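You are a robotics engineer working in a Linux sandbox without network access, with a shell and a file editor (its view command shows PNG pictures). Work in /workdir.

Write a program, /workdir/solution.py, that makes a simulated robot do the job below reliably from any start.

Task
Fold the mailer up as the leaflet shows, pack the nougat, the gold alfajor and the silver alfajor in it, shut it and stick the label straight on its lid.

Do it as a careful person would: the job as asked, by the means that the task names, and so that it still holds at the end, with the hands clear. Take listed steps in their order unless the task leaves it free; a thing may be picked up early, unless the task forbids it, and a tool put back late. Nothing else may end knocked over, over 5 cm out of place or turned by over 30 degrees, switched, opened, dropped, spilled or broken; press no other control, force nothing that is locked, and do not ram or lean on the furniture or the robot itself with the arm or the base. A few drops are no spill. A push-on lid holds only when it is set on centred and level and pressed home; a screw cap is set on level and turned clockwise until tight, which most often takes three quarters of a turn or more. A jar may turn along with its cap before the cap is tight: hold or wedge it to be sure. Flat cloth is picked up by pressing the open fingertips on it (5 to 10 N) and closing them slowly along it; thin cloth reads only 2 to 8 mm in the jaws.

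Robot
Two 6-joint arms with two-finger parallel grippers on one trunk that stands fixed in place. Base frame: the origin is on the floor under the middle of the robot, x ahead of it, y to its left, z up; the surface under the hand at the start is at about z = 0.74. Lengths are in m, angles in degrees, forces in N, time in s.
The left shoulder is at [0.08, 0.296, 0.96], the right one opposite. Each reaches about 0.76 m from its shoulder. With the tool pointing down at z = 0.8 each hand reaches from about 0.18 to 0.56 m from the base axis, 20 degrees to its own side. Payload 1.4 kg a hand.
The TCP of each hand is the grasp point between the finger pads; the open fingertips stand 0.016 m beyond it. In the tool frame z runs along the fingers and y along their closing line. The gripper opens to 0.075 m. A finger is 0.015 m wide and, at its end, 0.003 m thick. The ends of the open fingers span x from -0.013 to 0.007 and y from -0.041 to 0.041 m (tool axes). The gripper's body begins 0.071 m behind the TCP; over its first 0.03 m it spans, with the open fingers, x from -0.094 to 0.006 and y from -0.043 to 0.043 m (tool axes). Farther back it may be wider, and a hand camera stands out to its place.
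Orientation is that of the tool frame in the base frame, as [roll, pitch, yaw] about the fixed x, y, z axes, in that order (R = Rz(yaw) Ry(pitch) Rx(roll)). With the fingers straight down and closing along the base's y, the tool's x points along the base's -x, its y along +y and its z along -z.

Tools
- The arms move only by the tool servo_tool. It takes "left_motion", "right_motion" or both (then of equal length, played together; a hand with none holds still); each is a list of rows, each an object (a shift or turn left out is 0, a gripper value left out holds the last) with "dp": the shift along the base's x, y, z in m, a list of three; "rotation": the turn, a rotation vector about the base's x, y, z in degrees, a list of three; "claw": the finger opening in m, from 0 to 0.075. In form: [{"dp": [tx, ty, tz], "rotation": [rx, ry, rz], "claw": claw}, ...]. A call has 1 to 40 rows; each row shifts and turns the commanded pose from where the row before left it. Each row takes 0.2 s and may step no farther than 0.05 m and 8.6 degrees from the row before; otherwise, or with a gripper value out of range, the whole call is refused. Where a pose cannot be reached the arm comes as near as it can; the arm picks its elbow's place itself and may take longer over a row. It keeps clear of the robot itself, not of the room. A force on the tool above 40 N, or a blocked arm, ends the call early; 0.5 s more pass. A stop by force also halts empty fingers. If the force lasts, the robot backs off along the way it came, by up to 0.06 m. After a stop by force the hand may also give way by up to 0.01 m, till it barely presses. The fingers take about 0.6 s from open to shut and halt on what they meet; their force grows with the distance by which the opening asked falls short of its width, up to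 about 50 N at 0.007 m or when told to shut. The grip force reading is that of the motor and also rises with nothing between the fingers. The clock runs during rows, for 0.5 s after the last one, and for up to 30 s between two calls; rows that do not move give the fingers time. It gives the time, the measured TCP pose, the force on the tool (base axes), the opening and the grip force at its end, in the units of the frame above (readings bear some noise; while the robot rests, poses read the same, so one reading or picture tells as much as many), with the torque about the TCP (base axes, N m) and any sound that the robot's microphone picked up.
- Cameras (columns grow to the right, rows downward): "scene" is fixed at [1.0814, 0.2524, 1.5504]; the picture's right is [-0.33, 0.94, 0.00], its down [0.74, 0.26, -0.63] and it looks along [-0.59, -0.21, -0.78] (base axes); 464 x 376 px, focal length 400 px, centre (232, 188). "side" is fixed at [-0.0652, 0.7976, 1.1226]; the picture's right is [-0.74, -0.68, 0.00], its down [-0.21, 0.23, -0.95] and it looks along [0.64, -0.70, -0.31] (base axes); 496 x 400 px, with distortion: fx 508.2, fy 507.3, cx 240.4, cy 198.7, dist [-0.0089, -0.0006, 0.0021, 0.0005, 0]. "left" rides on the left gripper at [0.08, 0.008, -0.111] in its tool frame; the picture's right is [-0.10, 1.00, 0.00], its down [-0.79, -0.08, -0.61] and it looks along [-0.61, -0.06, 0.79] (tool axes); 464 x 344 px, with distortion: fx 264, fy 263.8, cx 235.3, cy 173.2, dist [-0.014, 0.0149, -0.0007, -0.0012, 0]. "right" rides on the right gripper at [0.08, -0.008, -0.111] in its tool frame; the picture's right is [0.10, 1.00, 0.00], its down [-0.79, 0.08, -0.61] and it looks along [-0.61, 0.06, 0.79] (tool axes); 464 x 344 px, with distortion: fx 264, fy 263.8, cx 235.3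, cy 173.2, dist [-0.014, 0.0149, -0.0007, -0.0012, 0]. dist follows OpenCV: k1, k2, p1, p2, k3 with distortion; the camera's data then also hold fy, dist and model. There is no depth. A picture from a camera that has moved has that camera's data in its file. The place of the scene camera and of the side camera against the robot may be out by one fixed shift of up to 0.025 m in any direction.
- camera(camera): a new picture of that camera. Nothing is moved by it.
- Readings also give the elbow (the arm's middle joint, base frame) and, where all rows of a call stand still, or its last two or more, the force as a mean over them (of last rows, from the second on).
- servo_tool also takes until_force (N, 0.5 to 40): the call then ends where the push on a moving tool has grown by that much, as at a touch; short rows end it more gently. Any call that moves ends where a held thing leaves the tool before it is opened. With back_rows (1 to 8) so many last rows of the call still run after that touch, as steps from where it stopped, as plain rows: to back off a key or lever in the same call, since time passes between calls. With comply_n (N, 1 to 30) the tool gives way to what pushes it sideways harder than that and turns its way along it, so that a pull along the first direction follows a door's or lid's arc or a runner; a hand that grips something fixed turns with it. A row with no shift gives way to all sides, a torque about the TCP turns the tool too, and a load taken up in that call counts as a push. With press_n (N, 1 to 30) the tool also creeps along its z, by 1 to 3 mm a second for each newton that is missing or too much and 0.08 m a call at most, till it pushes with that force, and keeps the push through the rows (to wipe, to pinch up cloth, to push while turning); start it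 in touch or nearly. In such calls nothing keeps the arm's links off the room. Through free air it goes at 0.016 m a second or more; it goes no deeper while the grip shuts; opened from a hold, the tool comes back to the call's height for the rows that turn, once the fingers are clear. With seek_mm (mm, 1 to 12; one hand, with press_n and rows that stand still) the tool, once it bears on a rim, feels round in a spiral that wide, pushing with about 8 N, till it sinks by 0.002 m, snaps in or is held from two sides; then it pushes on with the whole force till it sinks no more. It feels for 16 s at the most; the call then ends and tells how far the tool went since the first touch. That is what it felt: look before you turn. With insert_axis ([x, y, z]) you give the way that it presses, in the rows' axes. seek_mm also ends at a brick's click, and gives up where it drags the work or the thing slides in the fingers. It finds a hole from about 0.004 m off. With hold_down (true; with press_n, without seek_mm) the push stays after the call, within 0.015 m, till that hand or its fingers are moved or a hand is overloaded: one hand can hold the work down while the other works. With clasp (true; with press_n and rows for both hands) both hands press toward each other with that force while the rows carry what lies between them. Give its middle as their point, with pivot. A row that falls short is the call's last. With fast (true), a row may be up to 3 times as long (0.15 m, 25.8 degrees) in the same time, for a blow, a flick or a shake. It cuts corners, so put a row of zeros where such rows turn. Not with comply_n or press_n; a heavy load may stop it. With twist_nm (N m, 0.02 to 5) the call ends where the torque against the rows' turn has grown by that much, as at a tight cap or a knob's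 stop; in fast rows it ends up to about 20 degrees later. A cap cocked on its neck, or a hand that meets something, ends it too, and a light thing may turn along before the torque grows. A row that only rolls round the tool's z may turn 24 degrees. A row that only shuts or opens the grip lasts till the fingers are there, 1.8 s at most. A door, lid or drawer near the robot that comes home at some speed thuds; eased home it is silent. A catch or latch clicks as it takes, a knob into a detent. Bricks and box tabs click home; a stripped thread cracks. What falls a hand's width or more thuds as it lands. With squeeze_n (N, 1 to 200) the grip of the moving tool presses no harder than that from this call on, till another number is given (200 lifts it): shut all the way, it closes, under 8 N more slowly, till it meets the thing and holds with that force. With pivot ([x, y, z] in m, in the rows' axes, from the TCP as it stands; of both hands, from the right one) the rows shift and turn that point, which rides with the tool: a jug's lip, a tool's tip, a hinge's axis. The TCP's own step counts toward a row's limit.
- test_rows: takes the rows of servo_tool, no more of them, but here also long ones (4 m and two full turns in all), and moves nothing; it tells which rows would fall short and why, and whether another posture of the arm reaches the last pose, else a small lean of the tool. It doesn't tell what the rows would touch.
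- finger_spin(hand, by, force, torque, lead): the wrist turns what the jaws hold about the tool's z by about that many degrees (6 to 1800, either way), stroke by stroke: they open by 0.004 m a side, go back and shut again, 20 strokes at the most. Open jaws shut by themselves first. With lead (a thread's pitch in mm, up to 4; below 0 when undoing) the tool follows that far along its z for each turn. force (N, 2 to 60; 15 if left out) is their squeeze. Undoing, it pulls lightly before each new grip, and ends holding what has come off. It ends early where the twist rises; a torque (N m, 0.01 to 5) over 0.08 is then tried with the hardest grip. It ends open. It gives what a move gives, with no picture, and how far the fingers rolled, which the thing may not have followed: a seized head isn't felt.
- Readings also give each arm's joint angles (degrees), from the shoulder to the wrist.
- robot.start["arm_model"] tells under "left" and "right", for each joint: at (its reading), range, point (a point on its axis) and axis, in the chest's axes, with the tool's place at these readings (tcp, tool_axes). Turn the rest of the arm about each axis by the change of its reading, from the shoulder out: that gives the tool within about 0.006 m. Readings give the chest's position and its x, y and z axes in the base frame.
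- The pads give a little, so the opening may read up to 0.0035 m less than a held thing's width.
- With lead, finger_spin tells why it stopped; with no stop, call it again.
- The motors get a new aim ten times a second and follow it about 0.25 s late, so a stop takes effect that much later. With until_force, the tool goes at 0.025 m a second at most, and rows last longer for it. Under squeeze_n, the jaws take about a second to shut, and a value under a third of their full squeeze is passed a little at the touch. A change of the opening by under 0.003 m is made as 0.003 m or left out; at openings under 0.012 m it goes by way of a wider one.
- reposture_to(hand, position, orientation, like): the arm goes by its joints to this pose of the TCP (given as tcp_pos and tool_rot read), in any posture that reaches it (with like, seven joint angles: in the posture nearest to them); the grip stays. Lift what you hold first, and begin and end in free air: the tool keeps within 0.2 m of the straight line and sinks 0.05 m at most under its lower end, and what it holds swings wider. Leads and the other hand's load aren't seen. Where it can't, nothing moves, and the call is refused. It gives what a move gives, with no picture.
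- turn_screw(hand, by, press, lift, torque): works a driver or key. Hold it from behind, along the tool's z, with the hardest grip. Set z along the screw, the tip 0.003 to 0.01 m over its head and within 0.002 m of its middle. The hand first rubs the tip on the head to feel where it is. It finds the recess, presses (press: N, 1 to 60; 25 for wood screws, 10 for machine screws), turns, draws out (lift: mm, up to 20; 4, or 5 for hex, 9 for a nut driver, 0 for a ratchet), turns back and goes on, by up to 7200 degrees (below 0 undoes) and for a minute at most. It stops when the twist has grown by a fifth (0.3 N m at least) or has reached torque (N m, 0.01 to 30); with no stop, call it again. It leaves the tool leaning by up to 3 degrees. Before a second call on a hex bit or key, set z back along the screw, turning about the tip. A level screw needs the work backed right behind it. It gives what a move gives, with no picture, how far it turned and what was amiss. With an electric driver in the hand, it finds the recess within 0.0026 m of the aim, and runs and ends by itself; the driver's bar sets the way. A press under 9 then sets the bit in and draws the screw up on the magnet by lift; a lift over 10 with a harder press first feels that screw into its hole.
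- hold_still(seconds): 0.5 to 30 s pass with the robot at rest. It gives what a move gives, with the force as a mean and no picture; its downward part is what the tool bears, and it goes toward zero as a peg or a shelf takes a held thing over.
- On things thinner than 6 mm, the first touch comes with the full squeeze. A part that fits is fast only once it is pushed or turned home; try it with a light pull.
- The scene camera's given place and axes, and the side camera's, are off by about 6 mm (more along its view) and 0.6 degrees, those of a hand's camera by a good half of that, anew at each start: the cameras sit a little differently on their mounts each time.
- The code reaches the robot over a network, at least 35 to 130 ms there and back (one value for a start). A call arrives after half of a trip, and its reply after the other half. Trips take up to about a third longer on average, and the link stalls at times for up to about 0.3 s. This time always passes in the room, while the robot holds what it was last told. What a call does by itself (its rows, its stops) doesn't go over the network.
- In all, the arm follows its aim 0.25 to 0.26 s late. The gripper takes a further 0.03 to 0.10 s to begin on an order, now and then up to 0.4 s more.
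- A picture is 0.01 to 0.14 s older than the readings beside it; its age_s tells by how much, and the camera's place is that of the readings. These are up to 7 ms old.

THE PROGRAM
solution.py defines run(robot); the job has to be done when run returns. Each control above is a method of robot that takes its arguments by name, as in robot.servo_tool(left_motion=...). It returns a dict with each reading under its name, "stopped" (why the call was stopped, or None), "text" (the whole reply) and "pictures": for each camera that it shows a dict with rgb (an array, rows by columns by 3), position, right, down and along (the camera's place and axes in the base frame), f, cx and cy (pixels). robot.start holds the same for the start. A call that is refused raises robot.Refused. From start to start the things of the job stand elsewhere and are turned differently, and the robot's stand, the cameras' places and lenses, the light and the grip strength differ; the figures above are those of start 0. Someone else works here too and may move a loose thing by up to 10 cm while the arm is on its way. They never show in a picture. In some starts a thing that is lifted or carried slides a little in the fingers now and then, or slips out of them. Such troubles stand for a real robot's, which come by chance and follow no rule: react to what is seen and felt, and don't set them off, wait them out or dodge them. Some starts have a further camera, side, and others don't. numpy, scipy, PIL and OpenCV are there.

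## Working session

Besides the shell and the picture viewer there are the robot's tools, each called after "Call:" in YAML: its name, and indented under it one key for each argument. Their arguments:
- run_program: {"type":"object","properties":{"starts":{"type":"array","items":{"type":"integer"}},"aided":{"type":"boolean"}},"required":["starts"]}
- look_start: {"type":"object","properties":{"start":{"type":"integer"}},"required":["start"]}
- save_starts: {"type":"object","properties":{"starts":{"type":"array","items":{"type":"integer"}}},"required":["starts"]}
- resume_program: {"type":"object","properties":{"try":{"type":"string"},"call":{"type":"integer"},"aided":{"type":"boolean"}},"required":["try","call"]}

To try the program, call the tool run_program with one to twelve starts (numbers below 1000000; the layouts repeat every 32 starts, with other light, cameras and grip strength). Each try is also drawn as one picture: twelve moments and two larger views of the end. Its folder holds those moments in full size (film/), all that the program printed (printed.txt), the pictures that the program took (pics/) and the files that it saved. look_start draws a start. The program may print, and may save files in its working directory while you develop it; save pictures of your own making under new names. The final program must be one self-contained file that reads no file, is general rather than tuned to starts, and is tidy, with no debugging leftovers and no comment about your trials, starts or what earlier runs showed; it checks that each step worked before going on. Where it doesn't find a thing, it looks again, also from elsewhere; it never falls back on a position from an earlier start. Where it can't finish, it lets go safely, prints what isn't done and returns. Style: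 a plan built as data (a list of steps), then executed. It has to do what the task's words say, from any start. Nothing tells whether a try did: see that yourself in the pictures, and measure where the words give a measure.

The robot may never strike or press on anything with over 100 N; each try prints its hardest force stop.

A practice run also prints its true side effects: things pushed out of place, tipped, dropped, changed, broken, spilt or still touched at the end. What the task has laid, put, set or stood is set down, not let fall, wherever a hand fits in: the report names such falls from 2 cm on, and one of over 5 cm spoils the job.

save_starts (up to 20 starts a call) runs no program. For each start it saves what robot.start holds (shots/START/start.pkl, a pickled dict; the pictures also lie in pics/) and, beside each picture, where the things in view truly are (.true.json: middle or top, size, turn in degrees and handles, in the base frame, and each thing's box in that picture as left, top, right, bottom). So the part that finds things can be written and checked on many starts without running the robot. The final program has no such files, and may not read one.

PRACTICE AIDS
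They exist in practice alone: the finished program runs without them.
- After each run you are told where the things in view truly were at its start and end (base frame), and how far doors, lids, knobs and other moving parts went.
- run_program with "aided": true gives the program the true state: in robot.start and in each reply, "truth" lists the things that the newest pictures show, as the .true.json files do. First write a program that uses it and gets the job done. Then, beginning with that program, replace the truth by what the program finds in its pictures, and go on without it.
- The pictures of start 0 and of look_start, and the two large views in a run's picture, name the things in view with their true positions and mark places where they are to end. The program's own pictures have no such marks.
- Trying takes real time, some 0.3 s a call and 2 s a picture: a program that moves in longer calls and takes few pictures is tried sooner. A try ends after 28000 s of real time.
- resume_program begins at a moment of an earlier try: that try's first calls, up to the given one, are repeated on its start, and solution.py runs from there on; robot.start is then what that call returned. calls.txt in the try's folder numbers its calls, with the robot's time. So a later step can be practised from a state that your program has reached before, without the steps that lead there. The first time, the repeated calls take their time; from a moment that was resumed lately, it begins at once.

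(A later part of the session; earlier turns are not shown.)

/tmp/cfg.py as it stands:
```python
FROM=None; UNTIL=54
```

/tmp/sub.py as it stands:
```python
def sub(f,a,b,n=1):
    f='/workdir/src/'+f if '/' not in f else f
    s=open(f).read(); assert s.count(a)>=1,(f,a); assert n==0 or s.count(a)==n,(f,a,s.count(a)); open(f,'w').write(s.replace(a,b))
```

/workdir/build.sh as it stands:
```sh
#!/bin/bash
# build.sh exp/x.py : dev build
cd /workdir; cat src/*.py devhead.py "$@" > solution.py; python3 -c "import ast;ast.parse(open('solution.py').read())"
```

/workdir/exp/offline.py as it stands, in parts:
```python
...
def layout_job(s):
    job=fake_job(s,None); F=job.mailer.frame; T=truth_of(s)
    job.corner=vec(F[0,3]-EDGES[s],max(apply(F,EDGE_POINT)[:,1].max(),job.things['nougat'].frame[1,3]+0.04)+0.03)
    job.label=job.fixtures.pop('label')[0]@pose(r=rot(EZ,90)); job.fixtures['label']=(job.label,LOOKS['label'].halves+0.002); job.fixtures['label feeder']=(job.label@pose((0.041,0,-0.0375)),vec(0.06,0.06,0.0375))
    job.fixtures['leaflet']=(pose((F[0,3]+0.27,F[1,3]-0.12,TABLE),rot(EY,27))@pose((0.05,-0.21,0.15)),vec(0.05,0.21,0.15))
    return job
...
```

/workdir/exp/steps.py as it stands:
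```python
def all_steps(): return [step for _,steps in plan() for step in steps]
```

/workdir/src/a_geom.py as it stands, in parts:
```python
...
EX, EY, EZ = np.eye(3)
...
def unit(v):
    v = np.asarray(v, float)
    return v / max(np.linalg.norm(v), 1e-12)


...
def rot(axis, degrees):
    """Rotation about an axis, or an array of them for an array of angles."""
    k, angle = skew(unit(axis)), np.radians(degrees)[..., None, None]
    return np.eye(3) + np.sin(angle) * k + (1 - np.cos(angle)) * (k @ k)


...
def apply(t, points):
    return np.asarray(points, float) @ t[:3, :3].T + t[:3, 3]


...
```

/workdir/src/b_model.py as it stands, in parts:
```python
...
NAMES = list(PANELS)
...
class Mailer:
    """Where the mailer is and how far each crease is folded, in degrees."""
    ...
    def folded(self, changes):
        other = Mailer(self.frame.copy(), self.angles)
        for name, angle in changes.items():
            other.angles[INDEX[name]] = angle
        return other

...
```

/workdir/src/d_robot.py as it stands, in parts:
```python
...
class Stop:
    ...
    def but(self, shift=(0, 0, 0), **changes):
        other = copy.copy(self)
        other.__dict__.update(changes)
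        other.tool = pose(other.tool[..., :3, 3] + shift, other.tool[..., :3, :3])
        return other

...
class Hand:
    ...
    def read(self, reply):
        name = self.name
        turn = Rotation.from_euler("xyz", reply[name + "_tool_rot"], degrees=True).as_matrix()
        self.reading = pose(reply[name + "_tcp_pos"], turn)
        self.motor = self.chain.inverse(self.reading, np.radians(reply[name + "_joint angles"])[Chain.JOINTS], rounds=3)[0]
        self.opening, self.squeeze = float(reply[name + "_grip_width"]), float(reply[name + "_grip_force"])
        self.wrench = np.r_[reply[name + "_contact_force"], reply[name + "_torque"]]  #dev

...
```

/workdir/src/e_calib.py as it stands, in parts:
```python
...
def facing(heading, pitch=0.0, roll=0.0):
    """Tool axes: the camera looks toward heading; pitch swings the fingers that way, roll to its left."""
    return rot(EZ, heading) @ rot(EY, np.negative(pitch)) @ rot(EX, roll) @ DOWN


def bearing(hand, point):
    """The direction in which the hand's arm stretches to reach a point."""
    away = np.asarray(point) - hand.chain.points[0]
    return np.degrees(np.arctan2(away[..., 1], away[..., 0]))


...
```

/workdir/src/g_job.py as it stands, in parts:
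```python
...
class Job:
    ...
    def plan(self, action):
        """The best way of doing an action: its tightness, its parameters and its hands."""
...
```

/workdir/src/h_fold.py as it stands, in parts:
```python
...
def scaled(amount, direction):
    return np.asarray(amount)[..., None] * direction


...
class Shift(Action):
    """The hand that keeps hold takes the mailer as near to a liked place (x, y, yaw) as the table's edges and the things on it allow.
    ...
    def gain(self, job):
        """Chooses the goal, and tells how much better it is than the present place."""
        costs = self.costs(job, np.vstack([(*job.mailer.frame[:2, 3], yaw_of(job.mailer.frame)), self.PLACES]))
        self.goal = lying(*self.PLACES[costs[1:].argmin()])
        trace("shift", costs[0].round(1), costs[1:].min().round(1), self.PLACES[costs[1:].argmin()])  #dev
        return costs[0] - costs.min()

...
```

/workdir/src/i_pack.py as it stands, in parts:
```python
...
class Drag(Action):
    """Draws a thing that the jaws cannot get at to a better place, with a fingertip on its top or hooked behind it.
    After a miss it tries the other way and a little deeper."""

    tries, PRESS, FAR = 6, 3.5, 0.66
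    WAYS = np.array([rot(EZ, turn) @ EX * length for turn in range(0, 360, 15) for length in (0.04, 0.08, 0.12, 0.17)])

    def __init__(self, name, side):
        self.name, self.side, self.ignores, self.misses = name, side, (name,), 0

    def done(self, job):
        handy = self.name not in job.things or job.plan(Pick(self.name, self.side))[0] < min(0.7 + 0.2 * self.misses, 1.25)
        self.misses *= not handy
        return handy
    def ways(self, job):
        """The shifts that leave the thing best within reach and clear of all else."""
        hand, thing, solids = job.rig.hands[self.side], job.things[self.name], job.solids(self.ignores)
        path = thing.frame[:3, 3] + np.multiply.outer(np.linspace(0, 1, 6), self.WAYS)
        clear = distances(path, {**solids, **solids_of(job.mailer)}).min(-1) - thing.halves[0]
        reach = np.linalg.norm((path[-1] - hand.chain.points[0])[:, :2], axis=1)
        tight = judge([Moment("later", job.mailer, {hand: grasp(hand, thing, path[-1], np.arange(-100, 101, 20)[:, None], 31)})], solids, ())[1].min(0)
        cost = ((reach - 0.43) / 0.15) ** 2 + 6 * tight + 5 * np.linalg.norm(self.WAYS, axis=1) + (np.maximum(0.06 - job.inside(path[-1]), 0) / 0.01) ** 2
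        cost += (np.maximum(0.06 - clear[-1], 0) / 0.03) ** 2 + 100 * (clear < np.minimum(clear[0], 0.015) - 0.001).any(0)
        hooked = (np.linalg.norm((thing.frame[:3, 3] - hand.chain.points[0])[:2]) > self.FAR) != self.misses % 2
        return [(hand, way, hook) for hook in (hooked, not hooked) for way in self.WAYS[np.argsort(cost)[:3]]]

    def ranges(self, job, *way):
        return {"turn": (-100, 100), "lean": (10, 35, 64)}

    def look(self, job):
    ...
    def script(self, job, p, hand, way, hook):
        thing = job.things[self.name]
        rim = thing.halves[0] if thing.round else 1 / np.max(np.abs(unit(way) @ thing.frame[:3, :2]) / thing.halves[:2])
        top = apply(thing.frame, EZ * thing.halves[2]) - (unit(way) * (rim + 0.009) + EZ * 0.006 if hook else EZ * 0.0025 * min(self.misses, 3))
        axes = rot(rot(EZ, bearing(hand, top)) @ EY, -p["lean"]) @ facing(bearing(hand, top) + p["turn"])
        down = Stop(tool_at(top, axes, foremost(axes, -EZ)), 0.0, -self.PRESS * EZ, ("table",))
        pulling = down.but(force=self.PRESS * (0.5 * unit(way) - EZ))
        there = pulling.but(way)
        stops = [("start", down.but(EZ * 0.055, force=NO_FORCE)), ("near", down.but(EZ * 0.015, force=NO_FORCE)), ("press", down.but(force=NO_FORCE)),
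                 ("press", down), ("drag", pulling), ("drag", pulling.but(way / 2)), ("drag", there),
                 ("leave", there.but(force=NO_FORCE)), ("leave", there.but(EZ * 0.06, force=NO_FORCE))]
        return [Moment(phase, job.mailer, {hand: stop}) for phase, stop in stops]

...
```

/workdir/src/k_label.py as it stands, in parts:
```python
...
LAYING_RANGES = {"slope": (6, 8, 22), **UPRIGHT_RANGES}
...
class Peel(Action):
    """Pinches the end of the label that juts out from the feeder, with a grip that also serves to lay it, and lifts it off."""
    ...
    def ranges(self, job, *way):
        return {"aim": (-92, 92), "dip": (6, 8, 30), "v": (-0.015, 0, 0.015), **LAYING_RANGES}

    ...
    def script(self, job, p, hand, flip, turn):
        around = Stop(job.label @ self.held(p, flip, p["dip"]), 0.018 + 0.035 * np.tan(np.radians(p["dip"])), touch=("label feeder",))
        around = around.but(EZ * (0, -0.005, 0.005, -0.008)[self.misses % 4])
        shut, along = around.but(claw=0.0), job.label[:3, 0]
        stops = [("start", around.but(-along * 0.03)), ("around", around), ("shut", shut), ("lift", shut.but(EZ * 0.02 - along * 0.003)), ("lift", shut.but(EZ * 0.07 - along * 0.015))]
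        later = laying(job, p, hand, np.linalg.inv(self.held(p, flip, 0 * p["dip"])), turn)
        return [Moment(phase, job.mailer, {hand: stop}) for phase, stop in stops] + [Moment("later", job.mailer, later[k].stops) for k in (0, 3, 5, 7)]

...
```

```bash
cd /workdir && cat src/g_job.py; grep -h "PLAN Peel" runs/07[68]*/log.txt | cut -c1-150
```

```text
# ---------------------------------------------------------------- the job's state

class Thing:
    """A loose thing that is to be packed, or the label."""

    def __init__(self, name, frame):
        self.name, self.frame, self.halves = name, frame, LOOKS[name].halves
        self.round = self.halves[0] == self.halves[1]

    def fits(self, opening):
        """Whether jaws that are this far open may be holding it."""
        return 0.0001 < opening < 0.0012 if self.name == "label" else abs(opening - 2 * self.halves[1]) < 0.007


def lying(x, y, yaw):
    """The frame of the mailer on the table."""
    return pose(np.stack(np.broadcast_arrays(x, y, TABLE + CARD / 2), -1), rot(EZ, yaw))


class Job:
    """What is known of the mailer and the things round it, and the moves that every step needs."""

    SURE = 0.33

    def __init__(self, rig):
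        self.rig, self.mailer, self.label, self.corner, self.surveyed = rig, None, None, None, None
        self.fixtures = {"trunk": TRUNK}
        self.things, self.packed, self.kept, self.rounds = {}, {}, [], []

    def other(self, hand):
        return self.rig.left if hand is self.rig.right else self.rig.right

    def solids(self, ignored=()):
        """What stands on the table or lies in the box, as boxes by name."""
        solids = {**self.fixtures, **{name: (thing.frame, thing.halves) for name, thing in self.things.items()},
                  **{name: (self.mailer.frame @ thing.frame, thing.halves) for name, thing in self.packed.items()}}
        return {name: solid for name, solid in solids.items() if name not in ignored}

    def inside(self, points):
        """How far points are from the table's near edge and its left end."""
        return np.minimum(points[..., 0] - self.corner[0], self.corner[1] - points[..., 1])

    def park(self):
        """Parks the hands that keep hold of nothing, and returns them."""
        free = [hand for hand in self.rig.hands.values() if hand not in self.kept]
        self.travel({hand: parked(hand) for hand in free if np.linalg.norm(gap(hand.goal, parked(hand).tool)) > 0.01})
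        return free

    def views(self):
        return [self.rig.view(name) for name in self.rig.fixed[:1] + list(SIDES)]

    def seek(self, name, views, near=None):
        """Takes the place of the label or a thing from these views. Tells whether they show it.
        Near a known place a thing may lie on any ground, since shade and glare change the table's colour from close by."""
        look, known = LOOKS[name], {**self.solids((name,)), **solids_of(self.mailer)}
        middle, halves = (TABLE_MIDDLE, (0.33, 0.54)) if near is None else (near, (0.13, 0.13))
        if near is not None and name != "label":
            look = look._replace(ground="any")
        views = [copy.deepcopy(view) for view in views]
        for view in views:
            view.hide_solids(solid for other, solid in known.items() if other not in ("trunk", "leaflet") and not other.startswith(name))
        score, top = spot(views, look, pose((*middle[:2], TABLE + look.top)), halves)
        show_find(self, name, score, top)  #dev
        if near is not None and np.linalg.norm((top[:3, 3] - near)[:2]) > 0.035:
            score -= 0.1
        if score > self.SURE and name == "label":
            self.label, self.fixtures["label"] = top, (top, look.halves + 0.002)
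            self.fixtures["label feeder"] = (top @ pose((0.041, 0, -look.top / 2)), vec(0.06, 0.06, look.top / 2))
        elif score > self.SURE:
            self.things[name] = Thing(name, top @ pose(-EZ * look.top / 2))
        return score > self.SURE

    def find(self, name):
        """Looks for the label or a thing where it last was, and failing that all over the table.
        If that was just done, it is the hand that covers it."""
        last, surveyed, self.surveyed = self.label if name == "label" else self.things[name].frame, self.surveyed, None
        if self.seek(name, self.views(), last[:3, 3]) or surveyed == name:
            return
        if not self.seek(name, survey(self.rig, self.park())):
            raise Unfinished(f"the {name} is not to be seen")
        self.surveyed = name

    def rest(self, thing, place):
        """The frame, in that of the mailer, in which a thing comes to lie when it is let down at a place in the box."""
        under = [other.frame[2, 3] + other.halves[2] for other in self.packed.values()
                 if distances(vec(*place[:2, 3], other.frame[2, 3]), {other: (other.frame, other.halves)})[0] < thing.halves[1] - 0.01]
        return pose((*place[:2, 3], max(under + [CARD / 2]) + thing.halves[2]), rot(EZ, yaw_of(place)))

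    def check_grip(self, hand, undisturbed=True):
        """If a hand has lost what it carried, lifts it clear, looks where the thing has got to and raises Unfinished."""
        if hand.carries and not undisturbed:
            self.rig.wait(2.0)
        if hand.carries is None or hand.carries.fits(hand.opening):
            return
        name, place, hand.carries = hand.carries.name, hand.tool() @ hand.grip, None
        self.rig.move({hand: Stop(hand.goal, 0.02).but(EZ * max(TABLE + 0.13 - hand.goal[2, 3], 0))}, 0.08, squeeze_n=200)
        if name != "label":
            self.retrieve(name, place[:2, 3])
        raise Unfinished(f"the {name} slips from the fingers")

    def retrieve(self, name, place):
        """Finds a thing that fell at a place. If that was over the box and it is not on the table, it lies in the box, at a height that is not counted on."""
        height = LOOKS[name].halves[2]
        self.things[name] = Thing(name, pose((*place, TABLE + height)))
        margin = 0 if self.seek(name, survey(self.rig, self.park())) else 0.06
        u, v, _ = apply(inv(self.mailer.frame), self.things[name].frame[:3, 3])
        if abs(u) < HALF_DEPTH + margin and abs(v) < HALF_WIDTH + margin:
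            self.packed[name] = Thing(self.things.pop(name).name, pose((u, v, -height)))

    def follow(self, motion):
        """Takes the mailer to have slid over the table with a hand."""
        frame = motion @ self.mailer.frame
        self.mailer = Mailer(lying(*frame[:2, 3], yaw_of(frame)), self.mailer.angles)

    def look(self, unsure=None, shift=0.006, turn=2.0, reach=16):
        """Brings the mailer's place and creases up to date; unsure gives creases and the angles that they may have."""
        views = self.views()

        def fitted(mailer, *doubts):
            slack = {name: 2.5 for name in NAMES[1:] if abs(mailer[name]) > 1}
            for name, angles in (unsure or {}).items():
                expected, slack[name] = mailer[name], 8
                mailer = min((mailer.folded({name: angle}) for angle in [expected, *angles]),
                             key=lambda shape: mismatch(views, shape) + 3e-6 * abs(shape[name] - expected))
            return Fit([copy.copy(view) for view in views], mailer, *doubts[:2], slack).run(doubts[2])

        fit = fitted(self.mailer, shift, turn, reach)
        if fit.share() < 0.45:
            trace("  relocating", fit.agreement)  #dev
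            fit = max(fit, fitted(relocated(views, self.mailer), 0.012, 4, 24), key=Fit.share)
        self.mailer = fit.mailer
        report(self, fit)  #dev
        return fit

    def go(self, hand, stop, caution):
        """Takes one hand to a stop through free air. Tells whether it got there."""
        rig, way = self.rig, route(hand, stop, self.other(hand), {**self.solids(), **solids_of(self.mailer)}, caution)
        there = bool(way) and rig.move({hand: way}, 0.25, free=True, probe=True, jaws=hand.carries is None)
        if there and hand.adrift:
            rig.anchor(hand)
            rig.move({hand: stop}, 0.05, jaws=False)
        self.check_grip(hand, there)
        return there

    def travel(self, stops):
        """Takes the hands to these stops through free air, one after the other."""
        waiting = list(stops)
        for caution in (0, 1, 1, 2, 0):
            waiting = [hand for hand in waiting if not self.go(hand, stops[hand], caution)]
            if not waiting:
                return
            aside = self.other(waiting[0])
            if caution and aside not in self.kept and self.go(aside, parked(aside), 0):
                waiting += [aside] if aside in stops and aside not in waiting else []
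        raise Unfinished("no free way for the hands")

    def play(self, script, phases, speed, **options):
        """Runs the moments of these phases."""
        moments = [moment for moment in script if moment.phase in phases.split()]
        if phases in STEPWISE and len(moments) > 1:  #dev
            return all([self.play([moment], phases, speed, **options) for moment in moments])  #dev
        paths = {hand: [] for moment in moments for hand in moment.stops}
        for moment in moments:
            for hand, path in paths.items():
                path.append(moment.stops.get(hand, path[-1] if path else hand.held()))
        done = self.rig.move(paths, speed, **options)
        show_move(self, phases, paths)  #dev
        return done

    def plan(self, action):
        """The best way of doing an action: its tightness, its parameters and its hands."""
        plans = []
        for way in action.ways(self):
            plans.append((*choose(lambda p: judge(action.script(self, p, *way), self.solids(action.ignores), self.kept), action.ranges(self, *way)), way))
            if plans[-1][1] < 0.65:
                break
        show_plan(self, action, plans, *min(plans, key=lambda plan: plan[0]))  #dev
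        return min(plans, key=lambda plan: plan[0])[1:]

    def approach(self, action):
        """Plans an action, takes the hands to its start and looks again, until the plan still holds. Returns its script and its way."""
        for _ in range(4):
            worst, p, way = self.plan(action)
            if worst > 1.4:
                worst, p, way = self.plan(action)
            if worst > 1.4:
                raise Unfinished("the hands cannot get at it")
            starts = action.script(self, p, *way)[0].stops
            idle = [hand for hand in self.rig.hands.values() if hand not in starts and hand not in self.kept]
            self.travel({**{hand: parked(hand) for hand in idle if np.linalg.norm(gap(hand.goal, parked(hand).tool)) > 0.01}, **starts})
            action.look(self)
            script = action.script(self, p, *way)
            if all(np.linalg.norm(gap(hand.goal, stop.tool) * (1, 1, 1, 0.1, 0.1, 0.1)) < 0.028 for hand, stop in script[0].stops.items()):
                return script, way
        raise Unfinished("things do not stay where they were seen")


class Action:
    """A step of the plan. It is performed until it is done, in one of its ways and with parameters chosen from its ranges."""

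    tries, ignores = 3, ()

    def ways(self, job):
        return [()]

    def look(self, job):
        job.look()

    def perform(self, job):
        script, way = job.approach(self)
        self.run(job, script, *way)


def execute(job, step):
    for _ in range(step.tries):
        if step.done(job):
            return
        step.perform(job)
    if not step.done(job):
        raise Unfinished(f"the step {type(step).__name__} did not work")


class Calibrate(Action):
    """Finds the flat blank and uses it as the measure for both arms and all cameras."""

    tries, glanced = 4, False

    def done(self, job):
        return bool(job.rounds) and np.linalg.norm(gap(job.rounds[-1][0], job.mailer.frame)[:3]) < 0.045

    def perform(self, job):
        rig, hands = job.rig, list(job.rig.hands.values())
        if job.mailer is None:
            views, self.glanced = survey(rig, hands) if self.glanced else job.views(), True
            frame = find_blank(views, TABLE + CARD / 2)
            if frame is None:
                return
            job.mailer = Fit(views, Mailer(frame), 0.03, 5).run().mailer
        seen, blank = [], job.mailer
        for hand in hands:
            rig.move({job.other(hand): parked(job.other(hand))}, 0.25, free=True)
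            seen.append(sightings(rig, hand, blank))
        rig.move({hand: parked(hand) for hand in hands}, 0.25, free=True)
        rounds = job.rounds[-1:] + [(blank.frame, seen[0] + seen[1])]
        found, frame, misfit = solve_offsets(rig, rounds) if min(map(len, seen)) >= 3 else (None, None, np.inf)
        if misfit > 3:
            job.mailer, job.rounds = None, []
            return
        for hand, (offset, change) in found.items():
            hand.offset, hand.mount, hand.calibrated = offset, hand.mount @ change, True
        job.mailer, job.rounds, rig.fixed_pose = Mailer(lying(*frame[:2, 3], yaw_of(frame))), rounds, {}
        view = rig.view(rig.fixed[0])
        fit = Fit([view], job.mailer).run()
        trace(view.name, fit.agreement)  #dev
        rig.fixed_pose[view.name] = (view.pose, fit.covariance[-6:, -6:] * 0.3 + np.diag([0.0002] * 6) ** 2)
        tie_truth(job)  #dev


class Survey(Action):
    """Finds the label on its feeder, the things to pack, the leaflet and the table's edges."""

    def done(self, job):
        return job.label is not None and len(job.things) == 3

    def perform(self, job):
        views = survey(job.rig, job.park())
        for name in LOOKS:
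            job.seek(name, views)
        for view in views:
            view.hide_solids(solid for name, solid in job.fixtures.items() if name == "label feeder")
        job.corner, leaflet = find_bounds(views)
        trace("bounds", job.corner, leaflet)  #dev
        job.fixtures["leaflet"] = (pose((*leaflet, TABLE), rot(EY, 27)) @ pose((0.05, -0.21, 0.15)), vec(0.05, 0.21, 0.15))
PLAN Peel label ['right', 1, 0] cost 2.18 worst 0.52 1 aim=19.6 dip=23.7 v=-0.00543 slope=19.4 heading=-10.7 pitch=16.9 roll=-2.68 call 1153
PLAN Peel label ['right', 1, 0] cost 1.20 worst 0.49 1 aim=22.2 dip=15.6 v=-0.00037 slope=20.2 heading=-6.15 pitch=12.3 roll=-13.6 call 689
PLAN Peel label ['right', 1, 0] cost 0.77 worst 0.21 1 aim=13.2 dip=20.9 v=0.0051 slope=17 heading=-14.6 pitch=14.7 roll=-14.4 call 1016
PLAN Peel label ['right', 1, 0] cost 0.79 worst 0.06 1 aim=13.9 dip=21.3 v=0.00183 slope=18.3 heading=-12.3 pitch=8 roll=-13.7 call 763
PLAN Peel label ['right', 1, 0] cost 0.70 worst 0.24 1 aim=17.2 dip=7.94 v=-0.00217 slope=19.6 heading=-3.63 pitch=14.2 roll=-15.6 call 615
PLAN Peel label ['right', 1, 0] cost 0.98 worst 0.19 1 aim=24.7 dip=16.5 v=0.00267 slope=21 heading=-4.69 pitch=7.31 roll=-18.5 call 733
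PLAN Peel label ['right', 1, 0] cost 1.12 worst 0.20 1 aim=17.8 dip=19.7 v=1.1e-05 slope=20.1 heading=9.13 pitch=3.17 roll=-25.1 call 719
PLAN Peel label ['right', 1, 0] cost 1.45 worst 0.32 1 aim=24 dip=26.5 v=0.00567 slope=20.3 heading=-0.00822 pitch=13.8 roll=-16 call 711
PLAN Peel label ['right', 1, 0] cost 0.78 worst 0.21 1 aim=15.8 dip=15.2 v=-0.00847 slope=19.1 heading=-10 pitch=14.2 roll=-8.14 call 695
PLAN Peel label ['right', 1, 0] cost 1.46 worst 0.48 1 aim=24 dip=20.3 v=0.00214 slope=22 heading=-13.2 pitch=10.6 roll=-15 call 622
PLAN Peel label ['right', 1, 0] cost 0.94 worst 0.31 1 aim=22.1 dip=14.2 v=0.00141 slope=19.8 heading=-11.4 pitch=12.5 roll=-11.7 call 681
PLAN Peel label ['right', 1, 0] cost 1.03 worst 0.30 1 aim=7.23 dip=25.7 v=0.000141 slope=17.3 heading=-20.2 pitch=13 roll=-9.01 call 697
PLAN Peel label ['left', 1, 0] cost 2.94 worst 0.63 5 aim=-29.2 dip=29.8 v=0.00409 slope=21.4 heading=19.3 pitch=12.7 roll=17.3 call 683
PLAN Peel label ['right', -1, 0] cost 2.14 worst 0.53 2 aim=-13.8 dip=25.8 v=0.0044 slope=19.4 heading=18.4 pitch=10 roll=-3.16 call 705
PLAN Peel label ['right', 1, 0] cost 1.35 worst 0.38 1 aim=25.2 dip=23.5 v=-0.00407 slope=20.1 heading=1.51 pitch=18.9 roll=-14.4 call 671
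PLAN Peel label ['right', 1, 0] cost 1.24 worst 0.25 1 aim=25.9 dip=23.3 v=0.00392 slope=20.2 heading=-2.85 pitch=12.9 roll=-19.7 call 687
PLAN Peel label ['right', 1, 0] cost 10.49 worst 1.78 8 aim=14.8 dip=30 v=-0.0136 slope=19.1 heading=-137 pitch=18.8 roll=23 call 610
PLAN Peel label ['right', 1, 0] cost 9.60 worst 1.78 8 aim=11.3 dip=30 v=-0.015 slope=17.4 heading=0.635 pitch=9.5 roll=-17.5 call 610
PLAN Peel label ['right', 1, 0] cost 10.05 worst 1.51 8 aim=61.4 dip=30 v=-0.00628 slope=22 heading=30.7 pitch=13.6 roll=-13.7 call 615
PLAN Peel label ['right', 1, 0] cost 9.67 worst 1.78 8 aim=11 dip=30 v=-0.0143 slope=16.6 heading=-4.29 pitch=15.3 roll=-19 call 615
PLAN Peel label ['right', 1, 0] cost 10.38 worst 1.44 8 aim=62.9 dip=30 v=0.00961 slope=22 heading=28.7 pitch=8.79 roll=-22.4 call 618
PLAN Peel label ['right', 1, 0] cost 10.24 worst 1.48 8 aim=60.7 dip=30 v=-0.00294 slope=22 heading=-133 pitch=19.2 roll=24.3 call 618
PLAN Peel label ['right', 1, 0] cost 10.79 worst 1.62 8 aim=63.5 dip=29.7 v=-0.000535 slope=22 heading=10.7 pitch=18.6 roll=-17 call 621
PLAN Peel label ['right', 1, 0] cost 10.07 worst 1.42 8 aim=59.6 dip=30 v=-0.00239 slope=22 heading=15.9 pitch=6.54 roll=-17.5 call 621
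PLAN Peel label ['right', 1, 0] cost 1.23 worst 0.30 1 aim=19.7 dip=22.1 v=0.00785 slope=20.6 heading=-15 pitch=14.9 roll=-5.26 call 662
PLAN Peel label ['right', 1, 0] cost 0.76 worst 0.12 1 aim=22.3 dip=15.6 v=0.00418 slope=20 heading=-8.18 pitch=14.2 roll=-10.9 call 688
```

```bash
cd /workdir && cat src/m_plan.py; cat /tmp/dryall.py | head -60; cat go.sh; cat exp/drive.py
```

```text
# ---------------------------------------------------------------- the plan

def span(side, *values):
    return sorted(SIDES[side] * value for value in values)


def front_ear(side):
    name, spot = side + " front ear", ((-0.108, -0.102, -0.095), span(side, 0.1, 0.108, 0.118))
    return Carry(name, None, spot, span(side, -50, 0, 20), (0, 25), {name: FULL_FOLD}, 72, Press("base", (-0.03, 0.04), (-0.2, 0.2)))


def back_ear(side):
    name, spot = side + " back ear", ((0.075, 0.088, 0.105), span(side, 0.095, 0.1, 0.105))
    return [Pry(name, (0.075, 0.085, 0.098), (56, 46, 38), 40), Carry(name, None, spot, span(side, -135, -90, -45), (22, 32), {name: FULL_FOLD}, 72)]


def back_wall(peak, enough, keep):
    """The left hand raises the back wall by its ear."""
    spot = ((0.085, 0.095, 0.105), (0.098, 0.103, 0.11))
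    return Carry("left back ear", "left", spot, (-150, -45), (0,), {"back": peak, "left back ear": 88}, enough, keep=keep)


def packing(name, side, place):
    return [Move(Shift(wanted=(name, side))), Drag(name, side), Pick(name, side), Put(name, side, place)]


def plan():
    """The job's stages in their order, each with its steps."""
    return [
        ("find the mailer and the things round it", [Calibrate(), Survey()]),
        ("draw the blank within reach", [Slide(), Calibrate()]),
        ("crease the back wall's ears", [Slide(8), *back_ear("right"), *back_ear("left")]),
        ("fold the front wall up", [Slide(8), Pry("front", (0.025, 0.04, 0.06), (48, 40, 32), 42),
                                    Carry("front", "right left", ((-0.105, -0.09, -0.08), (-0.06, 0.06)), (-65, 0, 65), (22, 32), {"front": FULL_FOLD}, 72)]),
        ("turn its ears in", [Slide(8), front_ear("left"), front_ear("right")]),
        ("fold the back wall up and roll the right side wall in", [Slide(3), Hold("right", Press("base", (-0.04, 0.03), (-0.22, -0.14))), back_wall(62, 22, False),
                                                                   back_wall(91, 80, True), Release("right"), Roll("right"), Release()]),
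        ("roll the left side wall in", [Keep("right"), Shift((0.39, 0.165, 0), slack=4), Roll("left")]),
        ("bring the box before the robot", [Keep(), Shift(wanted=("nougat", "left")), Release()]),
        ("pack the nougat", packing("nougat", "left", (0.004, -0.036))),
        ("pack the gold alfajor", packing("gold alfajor", "right", (0.004, 0.022))),
        ("pack the silver alfajor", packing("silver alfajor", "right", (0.004, 0.022))),
        ("crease the flap", [Move(Shift()), Keep("right", (-0.025, -0.015, 0), (30, 45, 55), [Flap.PEAK]), Shift(), Flap(), Release()]),
        ("crease the wings", [Move(Shift()), Wings()]),
        ("lead the wings and the flap into the box and shut the lid", [Move(Shift()), Enter(), Tuck()]),
        ("lay the label on the lid", [Inspect(), Peel(), Stick()]),
        ("press the label on", [Smooth()]),
    ]


def carry_out(job, steps, tries=4):
    """Executes the steps of a stage in their order. After a mishap the hands let go of the mailer and the stage starts over with a fresh look."""
    try:
        for step in steps:
            execute(job, step)
    except Unfinished:
        if tries == 1:
            raise
        start_over(job)
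        carry_out(job, steps, tries - 1)


def start_over(job):
    execute(job, Release())
    if job.rounds:
        job.park()
        job.look(shift=0.02, turn=5, reach=32)


def stand_clear(job):
    """Sets down what the hands still carry, lets go of the mailer and parks the hands."""
    rig = job.rig
    for hand in rig.hands.values():
        if hand.carries:
            place = hand.carries.frame
            job.travel({hand: Stop(place @ inv(hand.grip)).but(EZ * 0.06)})
            rig.move({hand: Stop(hand.goal).but(-EZ * 0.058)}, 0.04, jaws=False)
            hand.carries = None
        if hand in job.kept or hand.goal[2, 3] < TABLE + 0.12:
            rig.move({hand: Stop(hand.goal)}, 0.05, jaws=False)
            rig.grip(hand, hand.opening + 0.012, squeeze_n=200)
            rig.move({hand: Stop(hand.goal).but(EZ * 0.07)}, 0.06)
    job.kept = []
    if job.mailer:
        job.park()


def run(robot):
    job, stages = Job(Rig(robot)), plan()
    try:
        while stages:
            carry_out(job, stages[0][1])
            stages.pop(0)
    except (Unfinished, robot.Refused) as trouble:
        print(f"Stopped, as {trouble}. Not done: {'; '.join(name for name, _ in stages)}.")
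    try:
        stand_clear(job)
    except (Unfinished, robot.Refused) as trouble:
        print(f"The hands are not parked, as {trouble}.")
exec(open('/workdir/exp/offline.py').read().split("if __name__")[0])
import sys
QUIET=True
trace=lambda *a: None
def put_hands(job,sc):
    for m in sc:
        if m.phase=='later': continue
        job.mailer=m.mailer
        for h,st in m.stops.items(): h.motor=h.solve(st.tool)[0]-h.offset; h.goal=st.tool; h.claw=float(st.claw); h.load=st.load(); h.touch=st.touch
def shift(job,a):
    M=a.goal@inv(job.mailer.frame); job.mailer=Mailer(a.goal,job.mailer.angles)
    for h in job.kept: h.goal=M@h.goal; h.motor=h.solve(h.goal)[0]-h.offset
    return '%s(%.2f %.2f %.0f)'%(type(a).__name__,*a.goal[:2,3],yaw_of(a.goal))
def dry_step(job,a,skip=False):
    nm=type(a).__name__
    if isinstance(a,(Calibrate,Survey,Smooth,Stick,Inspect)): return
    if isinstance(a,Release): job.kept=[h for h in job.kept if h.name not in a.names]; return
    if isinstance(a,(Slide,Shift)): return None if a.done(job) else shift(job,a)
    if isinstance(a,Move):
        if a.done(job): return
        r=dry_step(job,Keep()); r+=' Move'+shift(job,a.shift); job.kept=[]; return r
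    if isinstance(a,Drag):
        out=[]
        while not a.done(job) and len(out)<5:
            w,p,way=job.plan(a); job.things[a.name].frame=pose(way[1])@job.things[a.name].frame; out.append('%.2f%s'%(w,way[1][:2].round(2)))
        return 'Drag '+','.join(out) if out else None
    if a.done(job): return
    if skip and isinstance(a,(Pry,Carry)) and not getattr(a,'keep',0):
        job.mailer=job.mailer.folded({a.panel:a.enough+4}) if isinstance(a,Pry) else a.rest(job.mailer); return
    worst,p,way=job.plan(a); sc=a.script(job,p,*way)
    if worst>VERB:
        globals()['trace']=print; print('>>',nm,getattr(a,'panel',''),[getattr(w,'name',w) for w in way],{k:round(v,3) for k,v in p.items()}); judge.verbose=worst-0.1; judge(sc,job.solids(a.ignores),job.kept); judge.verbose=False; globals()['trace']=lambda *a: None
    if isinstance(a,Pick):
        h=way[0]; h.grip=inv(stop_of(sc,'around',h).tool)@job.things[a.name].frame; h.carries=job.things.pop(a.name)
    if isinstance(a,Put):
        h=way[0]; job.packed[a.name]=Thing(a.name,job.rest(h.carries,a.place)); h.carries=None
    put_hands(job,sc)
    if isinstance(a,Pry): job.mailer=job.mailer.folded({a.panel:a.enough+4})
    if isinstance(a,Enter): job.mailer=job.mailer.folded({'lid':30,**dict.fromkeys(WINGS,88)})
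    if getattr(a,'keep',0) or isinstance(a,(Keep,Hold)): job.kept.append(way[0])
    return '%s%s %.2f%s'%(nm[:5],way[0].name[0] if way else '',worst,'!' if worst>1 else '')
VERB=1.05
if __name__=='__main__':
  skip=sys.argv[1]=='skip'
  for s in map(int,sys.argv[2:]):
    job=layout_job(s); out=[dry_step(job,a,skip) for a in all_steps()]
    print('L',s,' '.join(o for o in out if o),flush=True)
#!/bin/bash
# go.sh UNTIL [RUN STATE] : build the driver
cd /workdir
if [ -z "$2" ]; then echo "FROM=None; UNTIL=$1" > /tmp/cfg.py; else echo "FROM=('$2','$3'); UNTIL=$1" > /tmp/cfg.py; grep -H "== saved $3 " runs/$2_start*/log.txt; fi
echo "$EXTRA" >> /tmp/cfg.py
./build.sh exp/steps.py /tmp/cfg.py exp/drive.py
FORCE=globals().get('FORCE',())
def run(robot):
    global LOG
    LOG=open('log.txt','w'); cv2.setNumThreads(1)
    STEPS=all_steps(); BEGIN=[]
    for _,steps in plan(): BEGIN+=[len(BEGIN)]*len(steps)
    if FROM is None:
        job=Job(Rig(Counted(robot))); k=0
    else:
        job=load(robot,'/workdir/runs/%s_start%d/state_%s.pkl'%(FROM[0],start_number(),FROM[1])); k=globals().get('FIRST') or int(FROM[1].rstrip('x'))
    if globals().get('PARK'): job.park(); save(job,'parked')
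    mishaps={}; again=False
    while k<min(UNTIL,len(STEPS)):
        WATCH[:]=[getattr(STEPS[k],'name','')]; trace('STEP',k,type(STEPS[k]).__name__)
        try:
            if again: again=False; start_over(job)
            if k in FORCE: STEPS[k].done(job); STEPS[k].perform(job)
            execute(job,STEPS[k])
        except Unfinished as e:
            trace('UNFINISHED',k,e); print('UNFINISHED',k,type(STEPS[k]).__name__,e); save(job,'u%d'%k)
            mishaps[BEGIN[k]]=mishaps.get(BEGIN[k],0)+1
            if mishaps[BEGIN[k]]<4: k=BEGIN[k]; again=True; continue
            shots(job); stand_clear(job); break
        except Exception:
            import traceback; trace(traceback.format_exc()); print(traceback.format_exc()[-700:]); shots(job); break
        k+=1; save(job,str(k))
    if k==len(STEPS): stand_clear(job); shots(job)
    print('reached',k,'sim %.0f real %.0f cpu %.0f'%(job.rig.reply['time'],time.time()-T0,time.process_time()))
```

```bash
cd /workdir && cp -r src /tmp/src_ctx19 && cat > /tmp/e20.py <<'EOF'
exec(open('/tmp/sub.py').read())
sub('i_pack.py','''    tries, PRESS, FAR = 6, 3.5, 0.66
''','''    tries, PRESS, FAR, FARTHEST = 6, 3.5, 0.66, 0.755
''')
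sub('i_pack.py','''        return [(hand, way, hook) for hook in (hooked, not hooked) for way in self.WAYS[np.argsort(cost)[:3]]]

    def ranges(self, job, *way):
        return {"turn": (-100, 100), "lean": (10, 35, 64)}
''','''        behind = np.array([np.linalg.norm((self.rim(thing, -way, 0.011) - hand.chain.points[0])[:2]) for way in self.WAYS])
        return [(hand, way, hook) for hook in (hooked, not hooked) for way in self.WAYS[np.argsort(cost + 50 * hook * (behind > self.FARTHEST))[:3]]]

    def ranges(self, job, hand, way, hook):
        """A fingertip that leans far over has no hold on a level top."""
        return {"turn": (-100, 100), "lean": (10, 35, 64 if hook else 43), "ahead": (0, 0, 1)}

    def rim(self, thing, way, beyond):
        """The point at the height of a thing's top that lies so far beyond its rim, this way from its middle."""
        radius = thing.halves[0] if thing.round else 1 / np.max(np.abs(unit(way) @ thing.frame[:3, :2]) / thing.halves[:2])
        return apply(thing.frame, EZ * thing.halves[2]) + unit(way) * (radius + beyond)
''')
sub('i_pack.py','''        rim = thing.halves[0] if thing.round else 1 / np.max(np.abs(unit(way) @ thing.frame[:3, :2]) / thing.halves[:2])
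        top = apply(thing.frame, EZ * thing.halves[2]) - (unit(way) * (rim + 0.009) + EZ * 0.006 if hook else EZ * 0.0025 * min(self.misses, 3))
        axes = rot(rot(EZ, bearing(hand, top)) @ EY, -p["lean"]) @ facing(bearing(hand, top) + p["turn"])
''','''        middle = apply(thing.frame, EZ * thing.halves[2])
        top = middle + scaled(p["ahead"], self.rim(thing, way, -0.011) - middle) - EZ * 0.0025 * min(self.misses, 3)
        top, heading = self.rim(thing, -way, 0.011) - EZ * 0.007 if hook else top, bearing(hand, middle)
        axes = rot(rot(EZ, heading) @ EY, -p["lean"]) @ facing(heading + p["turn"])
''')
sub('k_label.py','''"dip": (6, 8, 30), "v": (-0.015, 0, 0.015), **LAYING_RANGES}''','''"dip": (6, 8, 32), "v": (-0.015, 0, 0.015), "entry": (-80, 0, 80), **LAYING_RANGES}''')
sub('k_label.py','''        shut, along = around.but(claw=0.0), job.label[:3, 0]
        stops = [("start", around.but(-along * 0.03)), ("around", around),''','''        shut, along, entry = around.but(claw=0.0), job.label[:3, 0], np.radians(p["entry"])
        outside = scaled(-0.03 * np.cos(entry), along) + scaled(0.048 * np.sin(entry) - p["v"] * np.abs(np.sin(entry)), job.label[:3, 1])
        stops = [("start", around.but(outside)), ("around", around),''')
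EOF
python3 /tmp/e20.py; grep -n "def scaled" -A3 src/a_geom.py; grep -n "def bearing" -A4 src/*.py; grep -n "def tool_at" -A4 src/*.py; cat exp/offline.py | head -50
```

```text
src/e_calib.py:10:def bearing(hand, point):
src/e_calib.py-11-    """The direction in which the hand's arm stretches to reach a point."""
src/e_calib.py-12-    away = np.asarray(point) - hand.chain.points[0]
src/e_calib.py-13-    return np.degrees(np.arctan2(away[..., 1], away[..., 0]))
src/e_calib.py-14-
src/h_fold.py:8:def tool_at(point, axes, spot):
src/h_fold.py-9-    """The pose that puts a spot of the tool at a point."""
src/h_fold.py-10-    return pose(point - turned(axes, spot), axes)
src/h_fold.py-11-
src/h_fold.py-12-
exec(open('/workdir/dev.py').read()); exec(open('/workdir/exp/steps.py').read())
def fake_job(s,x=0.39):
    st=start_of(s); T=truth_of(s)
    class R: start=st; Refused=Exception
    rig=Rig(R()); job=Job(rig); job.mailer=Mailer(true_pose(T['mailer'])); true_fixtures(job,T)
    if x: job.mailer.frame[0,3]=x
    return job
EDGES=[.112,.112,.104,.1,.11,.132,.126,.18,.166,.166,.202,.146,.206,.118,.162,.116,.13,.148,.13,.1,.106,.148,.132,.134,.178,.152,.136,.138,.19,.13,.124,.142]
def layout_job(s):
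    job=fake_job(s,None); F=job.mailer.frame; T=truth_of(s)
    job.corner=vec(F[0,3]-EDGES[s],max(apply(F,EDGE_POINT)[:,1].max(),job.things['nougat'].frame[1,3]+0.04)+0.03)
    job.label=job.fixtures.pop('label')[0]@pose(r=rot(EZ,90)); job.fixtures['label']=(job.label,LOOKS['label'].halves+0.002); job.fixtures['label feeder']=(job.label@pose((0.041,0,-0.0375)),vec(0.06,0.06,0.0375))
    job.fixtures['leaflet']=(pose((F[0,3]+0.27,F[1,3]-0.12,TABLE),rot(EY,27))@pose((0.05,-0.21,0.15)),vec(0.05,0.21,0.15))
    return job
def dry(job,first,last,STEPS=None):
    out=[]
    for k,a in enumerate((STEPS or all_steps())[:last]):
        if k<4: continue
        if isinstance(a,Release): job.kept.remove(job.rig.hands[a.side]); continue
        if k<first and isinstance(a,(Pry,Carry)) and not getattr(a,'keep',0):
            job.mailer=job.mailer.folded({a.panel:a.enough+4}) if isinstance(a,Pry) else a.rest(job.mailer); continue
        w=0
        for n in range(3):
            worst,p,way=job.plan(a); sc=a.script(job,p,*way); w=max(w,worst)
            for m in sc:
                if m.phase=='later': continue
                job.mailer=m.mailer
                for h,st in m.stops.items(): h.motor=h.solve(st.tool)[0]; h.goal=st.tool; h.claw=float(st.claw); h.load=st.load(); h.touch=st.touch
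            if getattr(a,'keep',0) or isinstance(a,(Keep,Hold)): job.kept.append(way[0])
            if isinstance(a,Roll) or a.done(job): break
        out.append((k,w,way[0].name[0]))
    return out
def dry2(job,acts):
    class R: n=0
    if job.rig.robot is None: job.rig.robot=R()
    for a in acts:
        if isinstance(a,Release): job.kept.remove(job.rig.hands[a.side]); continue
        worst,p,way=job.plan(a)
        for m in a.script(job,p,*way):
            if m.phase=='later': continue
            job.mailer=m.mailer
            for h,st in m.stops.items(): h.motor=h.solve(st.tool)[0]-h.offset; h.goal=st.tool; h.claw=float(st.claw); h.load=st.load(); h.touch=st.touch
        if getattr(a,'keep',0) or isinstance(a,(Keep,Hold)): job.kept.append(way[0])
if __name__=='__main__':
  first,last=map(int,sys.argv[1].split(':'))
  for s in map(int,sys.argv[2:]):
    job=fake_job(s); print('start',s,job.mailer.frame[:2,3],round(yaw_of(job.mailer.frame)))
    dry(job,first,last)
```

```bash
cd /workdir && ./go.sh 54 && cat > /tmp/d20.py <<'EOF'
__name__='x'
exec(open('/tmp/dryall.py').read())
def shut(job):
    ang={n:90 for n in NAMES[1:]}
    job.mailer=Mailer(job.mailer.frame).folded(ang)
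    s=Shift(); s.gain(job); job.mailer=Mailer(s.goal,job.mailer.angles)
for L in (8,30,0,6):
  for dx in (0,0.008):
    job=layout_job(L); shut(job); job.things['nougat'].frame[0,3]+=dx
    for m in (0,1):
        a=Drag('nougat','left'); a.misses=m
        w,p,way=job.plan(a); print(L,dx,m,'%.2f'%w,way[1].round(2),way[2],{k:round(v,2) for k,v in p.items()},flush=True)
for L in (23,11,19):
  for dx in (0,-0.012):
    job=layout_job(L); job.things={}; shut(job); job.mailer.frame[0,3]=0.46
    job.label[0,3]+=dx; job.fixtures['label feeder'][0][0,3]+=dx
    w,p,way=job.plan(Peel()); print(L,dx,'%.2f'%w,[getattr(x,'name',x) for x in way],{k:round(v,2) for k,v in p.items()},flush=True)
EOF
time python3 /tmp/d20.py 2>&1 | sed 's/np.float64//g'
```

```text
8 0 0 0.02 [-0.09 -0.15  0.  ] True {'turn': (-97.28), 'lean': (58.32), 'ahead': (0.05)}
8 0 1 0.08 [-0.17  0.    0.  ] False {'turn': (-100.0), 'lean': (43.0), 'ahead': (0.64)}
8 0.008 0 0.26 [-0.09 -0.15  0.  ] True {'turn': (-90.84), 'lean': (64.0), 'ahead': (0.0)}
8 0.008 1 0.12 [-0.17  0.    0.  ] False {'turn': (100.0), 'lean': (43.0), 'ahead': (0.89)}
30 0 0 1.69 [-0.17  0.    0.  ] True {'turn': (-99.73), 'lean': (64.0), 'ahead': (0.0)}
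30 0 1 1.69 [-0.17  0.    0.  ] True {'turn': (-99.61), 'lean': (64.0), 'ahead': (0.0)}
30 0.008 0 2.79 [-0.16  0.04  0.  ] True {'turn': (100.0), 'lean': (64.0), 'ahead': (0.0)}
30 0.008 1 2.79 [-0.17  0.    0.  ] True {'turn': (-100.0), 'lean': (64.0), 'ahead': (0.0)}
0 0 0 0.00 [-0.16 -0.04  0.  ] True {'turn': (-100.0), 'lean': (46.73), 'ahead': (0.0)}
0 0 1 0.00 [-0.16 -0.04  0.  ] False {'turn': (91.25), 'lean': (35.0), 'ahead': (0.0)}
0 0.008 0 0.00 [-0.16 -0.04  0.  ] True {'turn': (-100.0), 'lean': (49.8), 'ahead': (0.0)}
0 0.008 1 0.00 [-0.16 -0.04  0.  ] False {'turn': (94.8), 'lean': (35.01), 'ahead': (0.0)}
6 0 0 0.00 [-0.16  0.04  0.  ] True {'turn': (100.0), 'lean': (44.37), 'ahead': (0.0)}
6 0 1 0.00 [-0.16  0.04  0.  ] False {'turn': (-100.0), 'lean': (36.16), 'ahead': (0.0)}
6 0.008 0 0.01 [-0.16  0.04  0.  ] True {'turn': (100.0), 'lean': (47.13), 'ahead': (0.0)}
6 0.008 1 0.00 [-0.16  0.04  0.  ] False {'turn': (100.0), 'lean': (38.19), 'ahead': (0.0)}
23 0 0.87 ['right', 1, 0] {'aim': (13.33), 'dip': (32.0), 'v': (-0.01), 'entry': (-80.0), 'slope': (16.54), 'heading': (-4.58), 'pitch': (17.65), 'roll': (-14.28)}
23 -0.012 1.15 ['right', 1, 0] {'aim': (61.9), 'dip': (24.81), 'v': (0.01), 'entry': (-76.53), 'slope': (22.0), 'heading': (21.59), 'pitch': (6.22), 'roll': (-22.88)}
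11 0 0.12 ['right', 1, 0] {'aim': (12.13), 'dip': (26.96), 'v': (-0.0), 'entry': (17.86), 'slope': (15.84), 'heading': (-14.47), 'pitch': (13.18), 'roll': (-15.0)}
11 -0.012 0.29 ['right', 1, 0] {'aim': (21.71), 'dip': (19.91), 'v': (-0.0), 'entry': (80.0), 'slope': (20.44), 'heading': (-7.95), 'pitch': (11.38), 'roll': (-16.39)}
19 0 0.20 ['right', 1, 0] {'aim': (30.72), 'dip': (24.89), 'v': (0.0), 'entry': (-58.16), 'slope': (21.95), 'heading': (3.81), 'pitch': (8.48), 'roll': (-19.72)}
19 -0.012 0.19 ['right', 1, 0] {'aim': (30.59), 'dip': (28.91), 'v': (0.0), 'entry': (-71.52), 'slope': (21.96), 'heading': (-0.3), 'pitch': (14.55), 'roll': (-16.67)}
real	0m22.673s
user	0m22.366s
sys	0m0.418s
```

```bash
cd /workdir && cat > /tmp/e21.py <<'EOF'
exec(open('/tmp/sub.py').read())
sub('i_pack.py','0.66, 0.755','0.66, 0.753')
sub('i_pack.py','+ 6 * tight +','+ 6 * np.minimum(tight, 3) +')
EOF
python3 /tmp/e21.py; ./go.sh 54; sed -i 's/for L in (23,11,19)/for L in ()/' /tmp/d20.py; time python3 /tmp/d20.py 2>&1 | sed 's/np.float64//g'; cat exp/steps.py
```

```text
8 0 0 0.02 [-0.09 -0.15  0.  ] True {'turn': (-97.28), 'lean': (58.32), 'ahead': (0.05)}
8 0 1 0.08 [-0.17  0.    0.  ] False {'turn': (-100.0), 'lean': (43.0), 'ahead': (0.64)}
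8 0.008 0 0.26 [-0.09 -0.15  0.  ] True {'turn': (-90.84), 'lean': (64.0), 'ahead': (0.0)}
8 0.008 1 0.12 [-0.17  0.    0.  ] False {'turn': (100.0), 'lean': (43.0), 'ahead': (0.89)}
30 0 0 0.00 [-0.04 -0.07  0.  ] True {'turn': (-96.6), 'lean': (58.65), 'ahead': (0.04)}
30 0 1 0.02 [-0.04 -0.07  0.  ] True {'turn': (-96.93), 'lean': (58.53), 'ahead': (0.0)}
30 0.008 0 0.00 [-0.01 -0.04  0.  ] True {'turn': (-100.0), 'lean': (54.92), 'ahead': (0.0)}
30 0.008 1 0.01 [-0.01 -0.04  0.  ] True {'turn': (-100.0), 'lean': (54.88), 'ahead': (0.0)}
0 0 0 0.00 [-0.16 -0.04  0.  ] True {'turn': (100.0), 'lean': (47.03), 'ahead': (0.0)}
0 0 1 0.00 [-0.16 -0.04  0.  ] False {'turn': (-85.76), 'lean': (35.0), 'ahead': (0.0)}
0 0.008 0 0.00 [-0.16 -0.04  0.  ] True {'turn': (100.0), 'lean': (49.98), 'ahead': (0.0)}
0 0.008 1 0.00 [-0.16 -0.04  0.  ] False {'turn': (-100.0), 'lean': (35.0), 'ahead': (0.0)}
6 0 0 0.00 [-0.16  0.04  0.  ] True {'turn': (100.0), 'lean': (44.34), 'ahead': (0.0)}
6 0 1 0.00 [-0.16  0.04  0.  ] False {'turn': (100.0), 'lean': (36.11), 'ahead': (0.0)}
6 0.008 0 0.01 [-0.16  0.04  0.  ] True {'turn': (-100.0), 'lean': (47.49), 'ahead': (0.0)}
6 0.008 1 0.01 [-0.16  0.04  0.  ] False {'turn': (100.0), 'lean': (38.18), 'ahead': (0.0)}
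def all_steps(): return [step for _,steps in plan() for step in steps]
real	0m9.621s
user	0m9.500s
sys	0m0.320s
```

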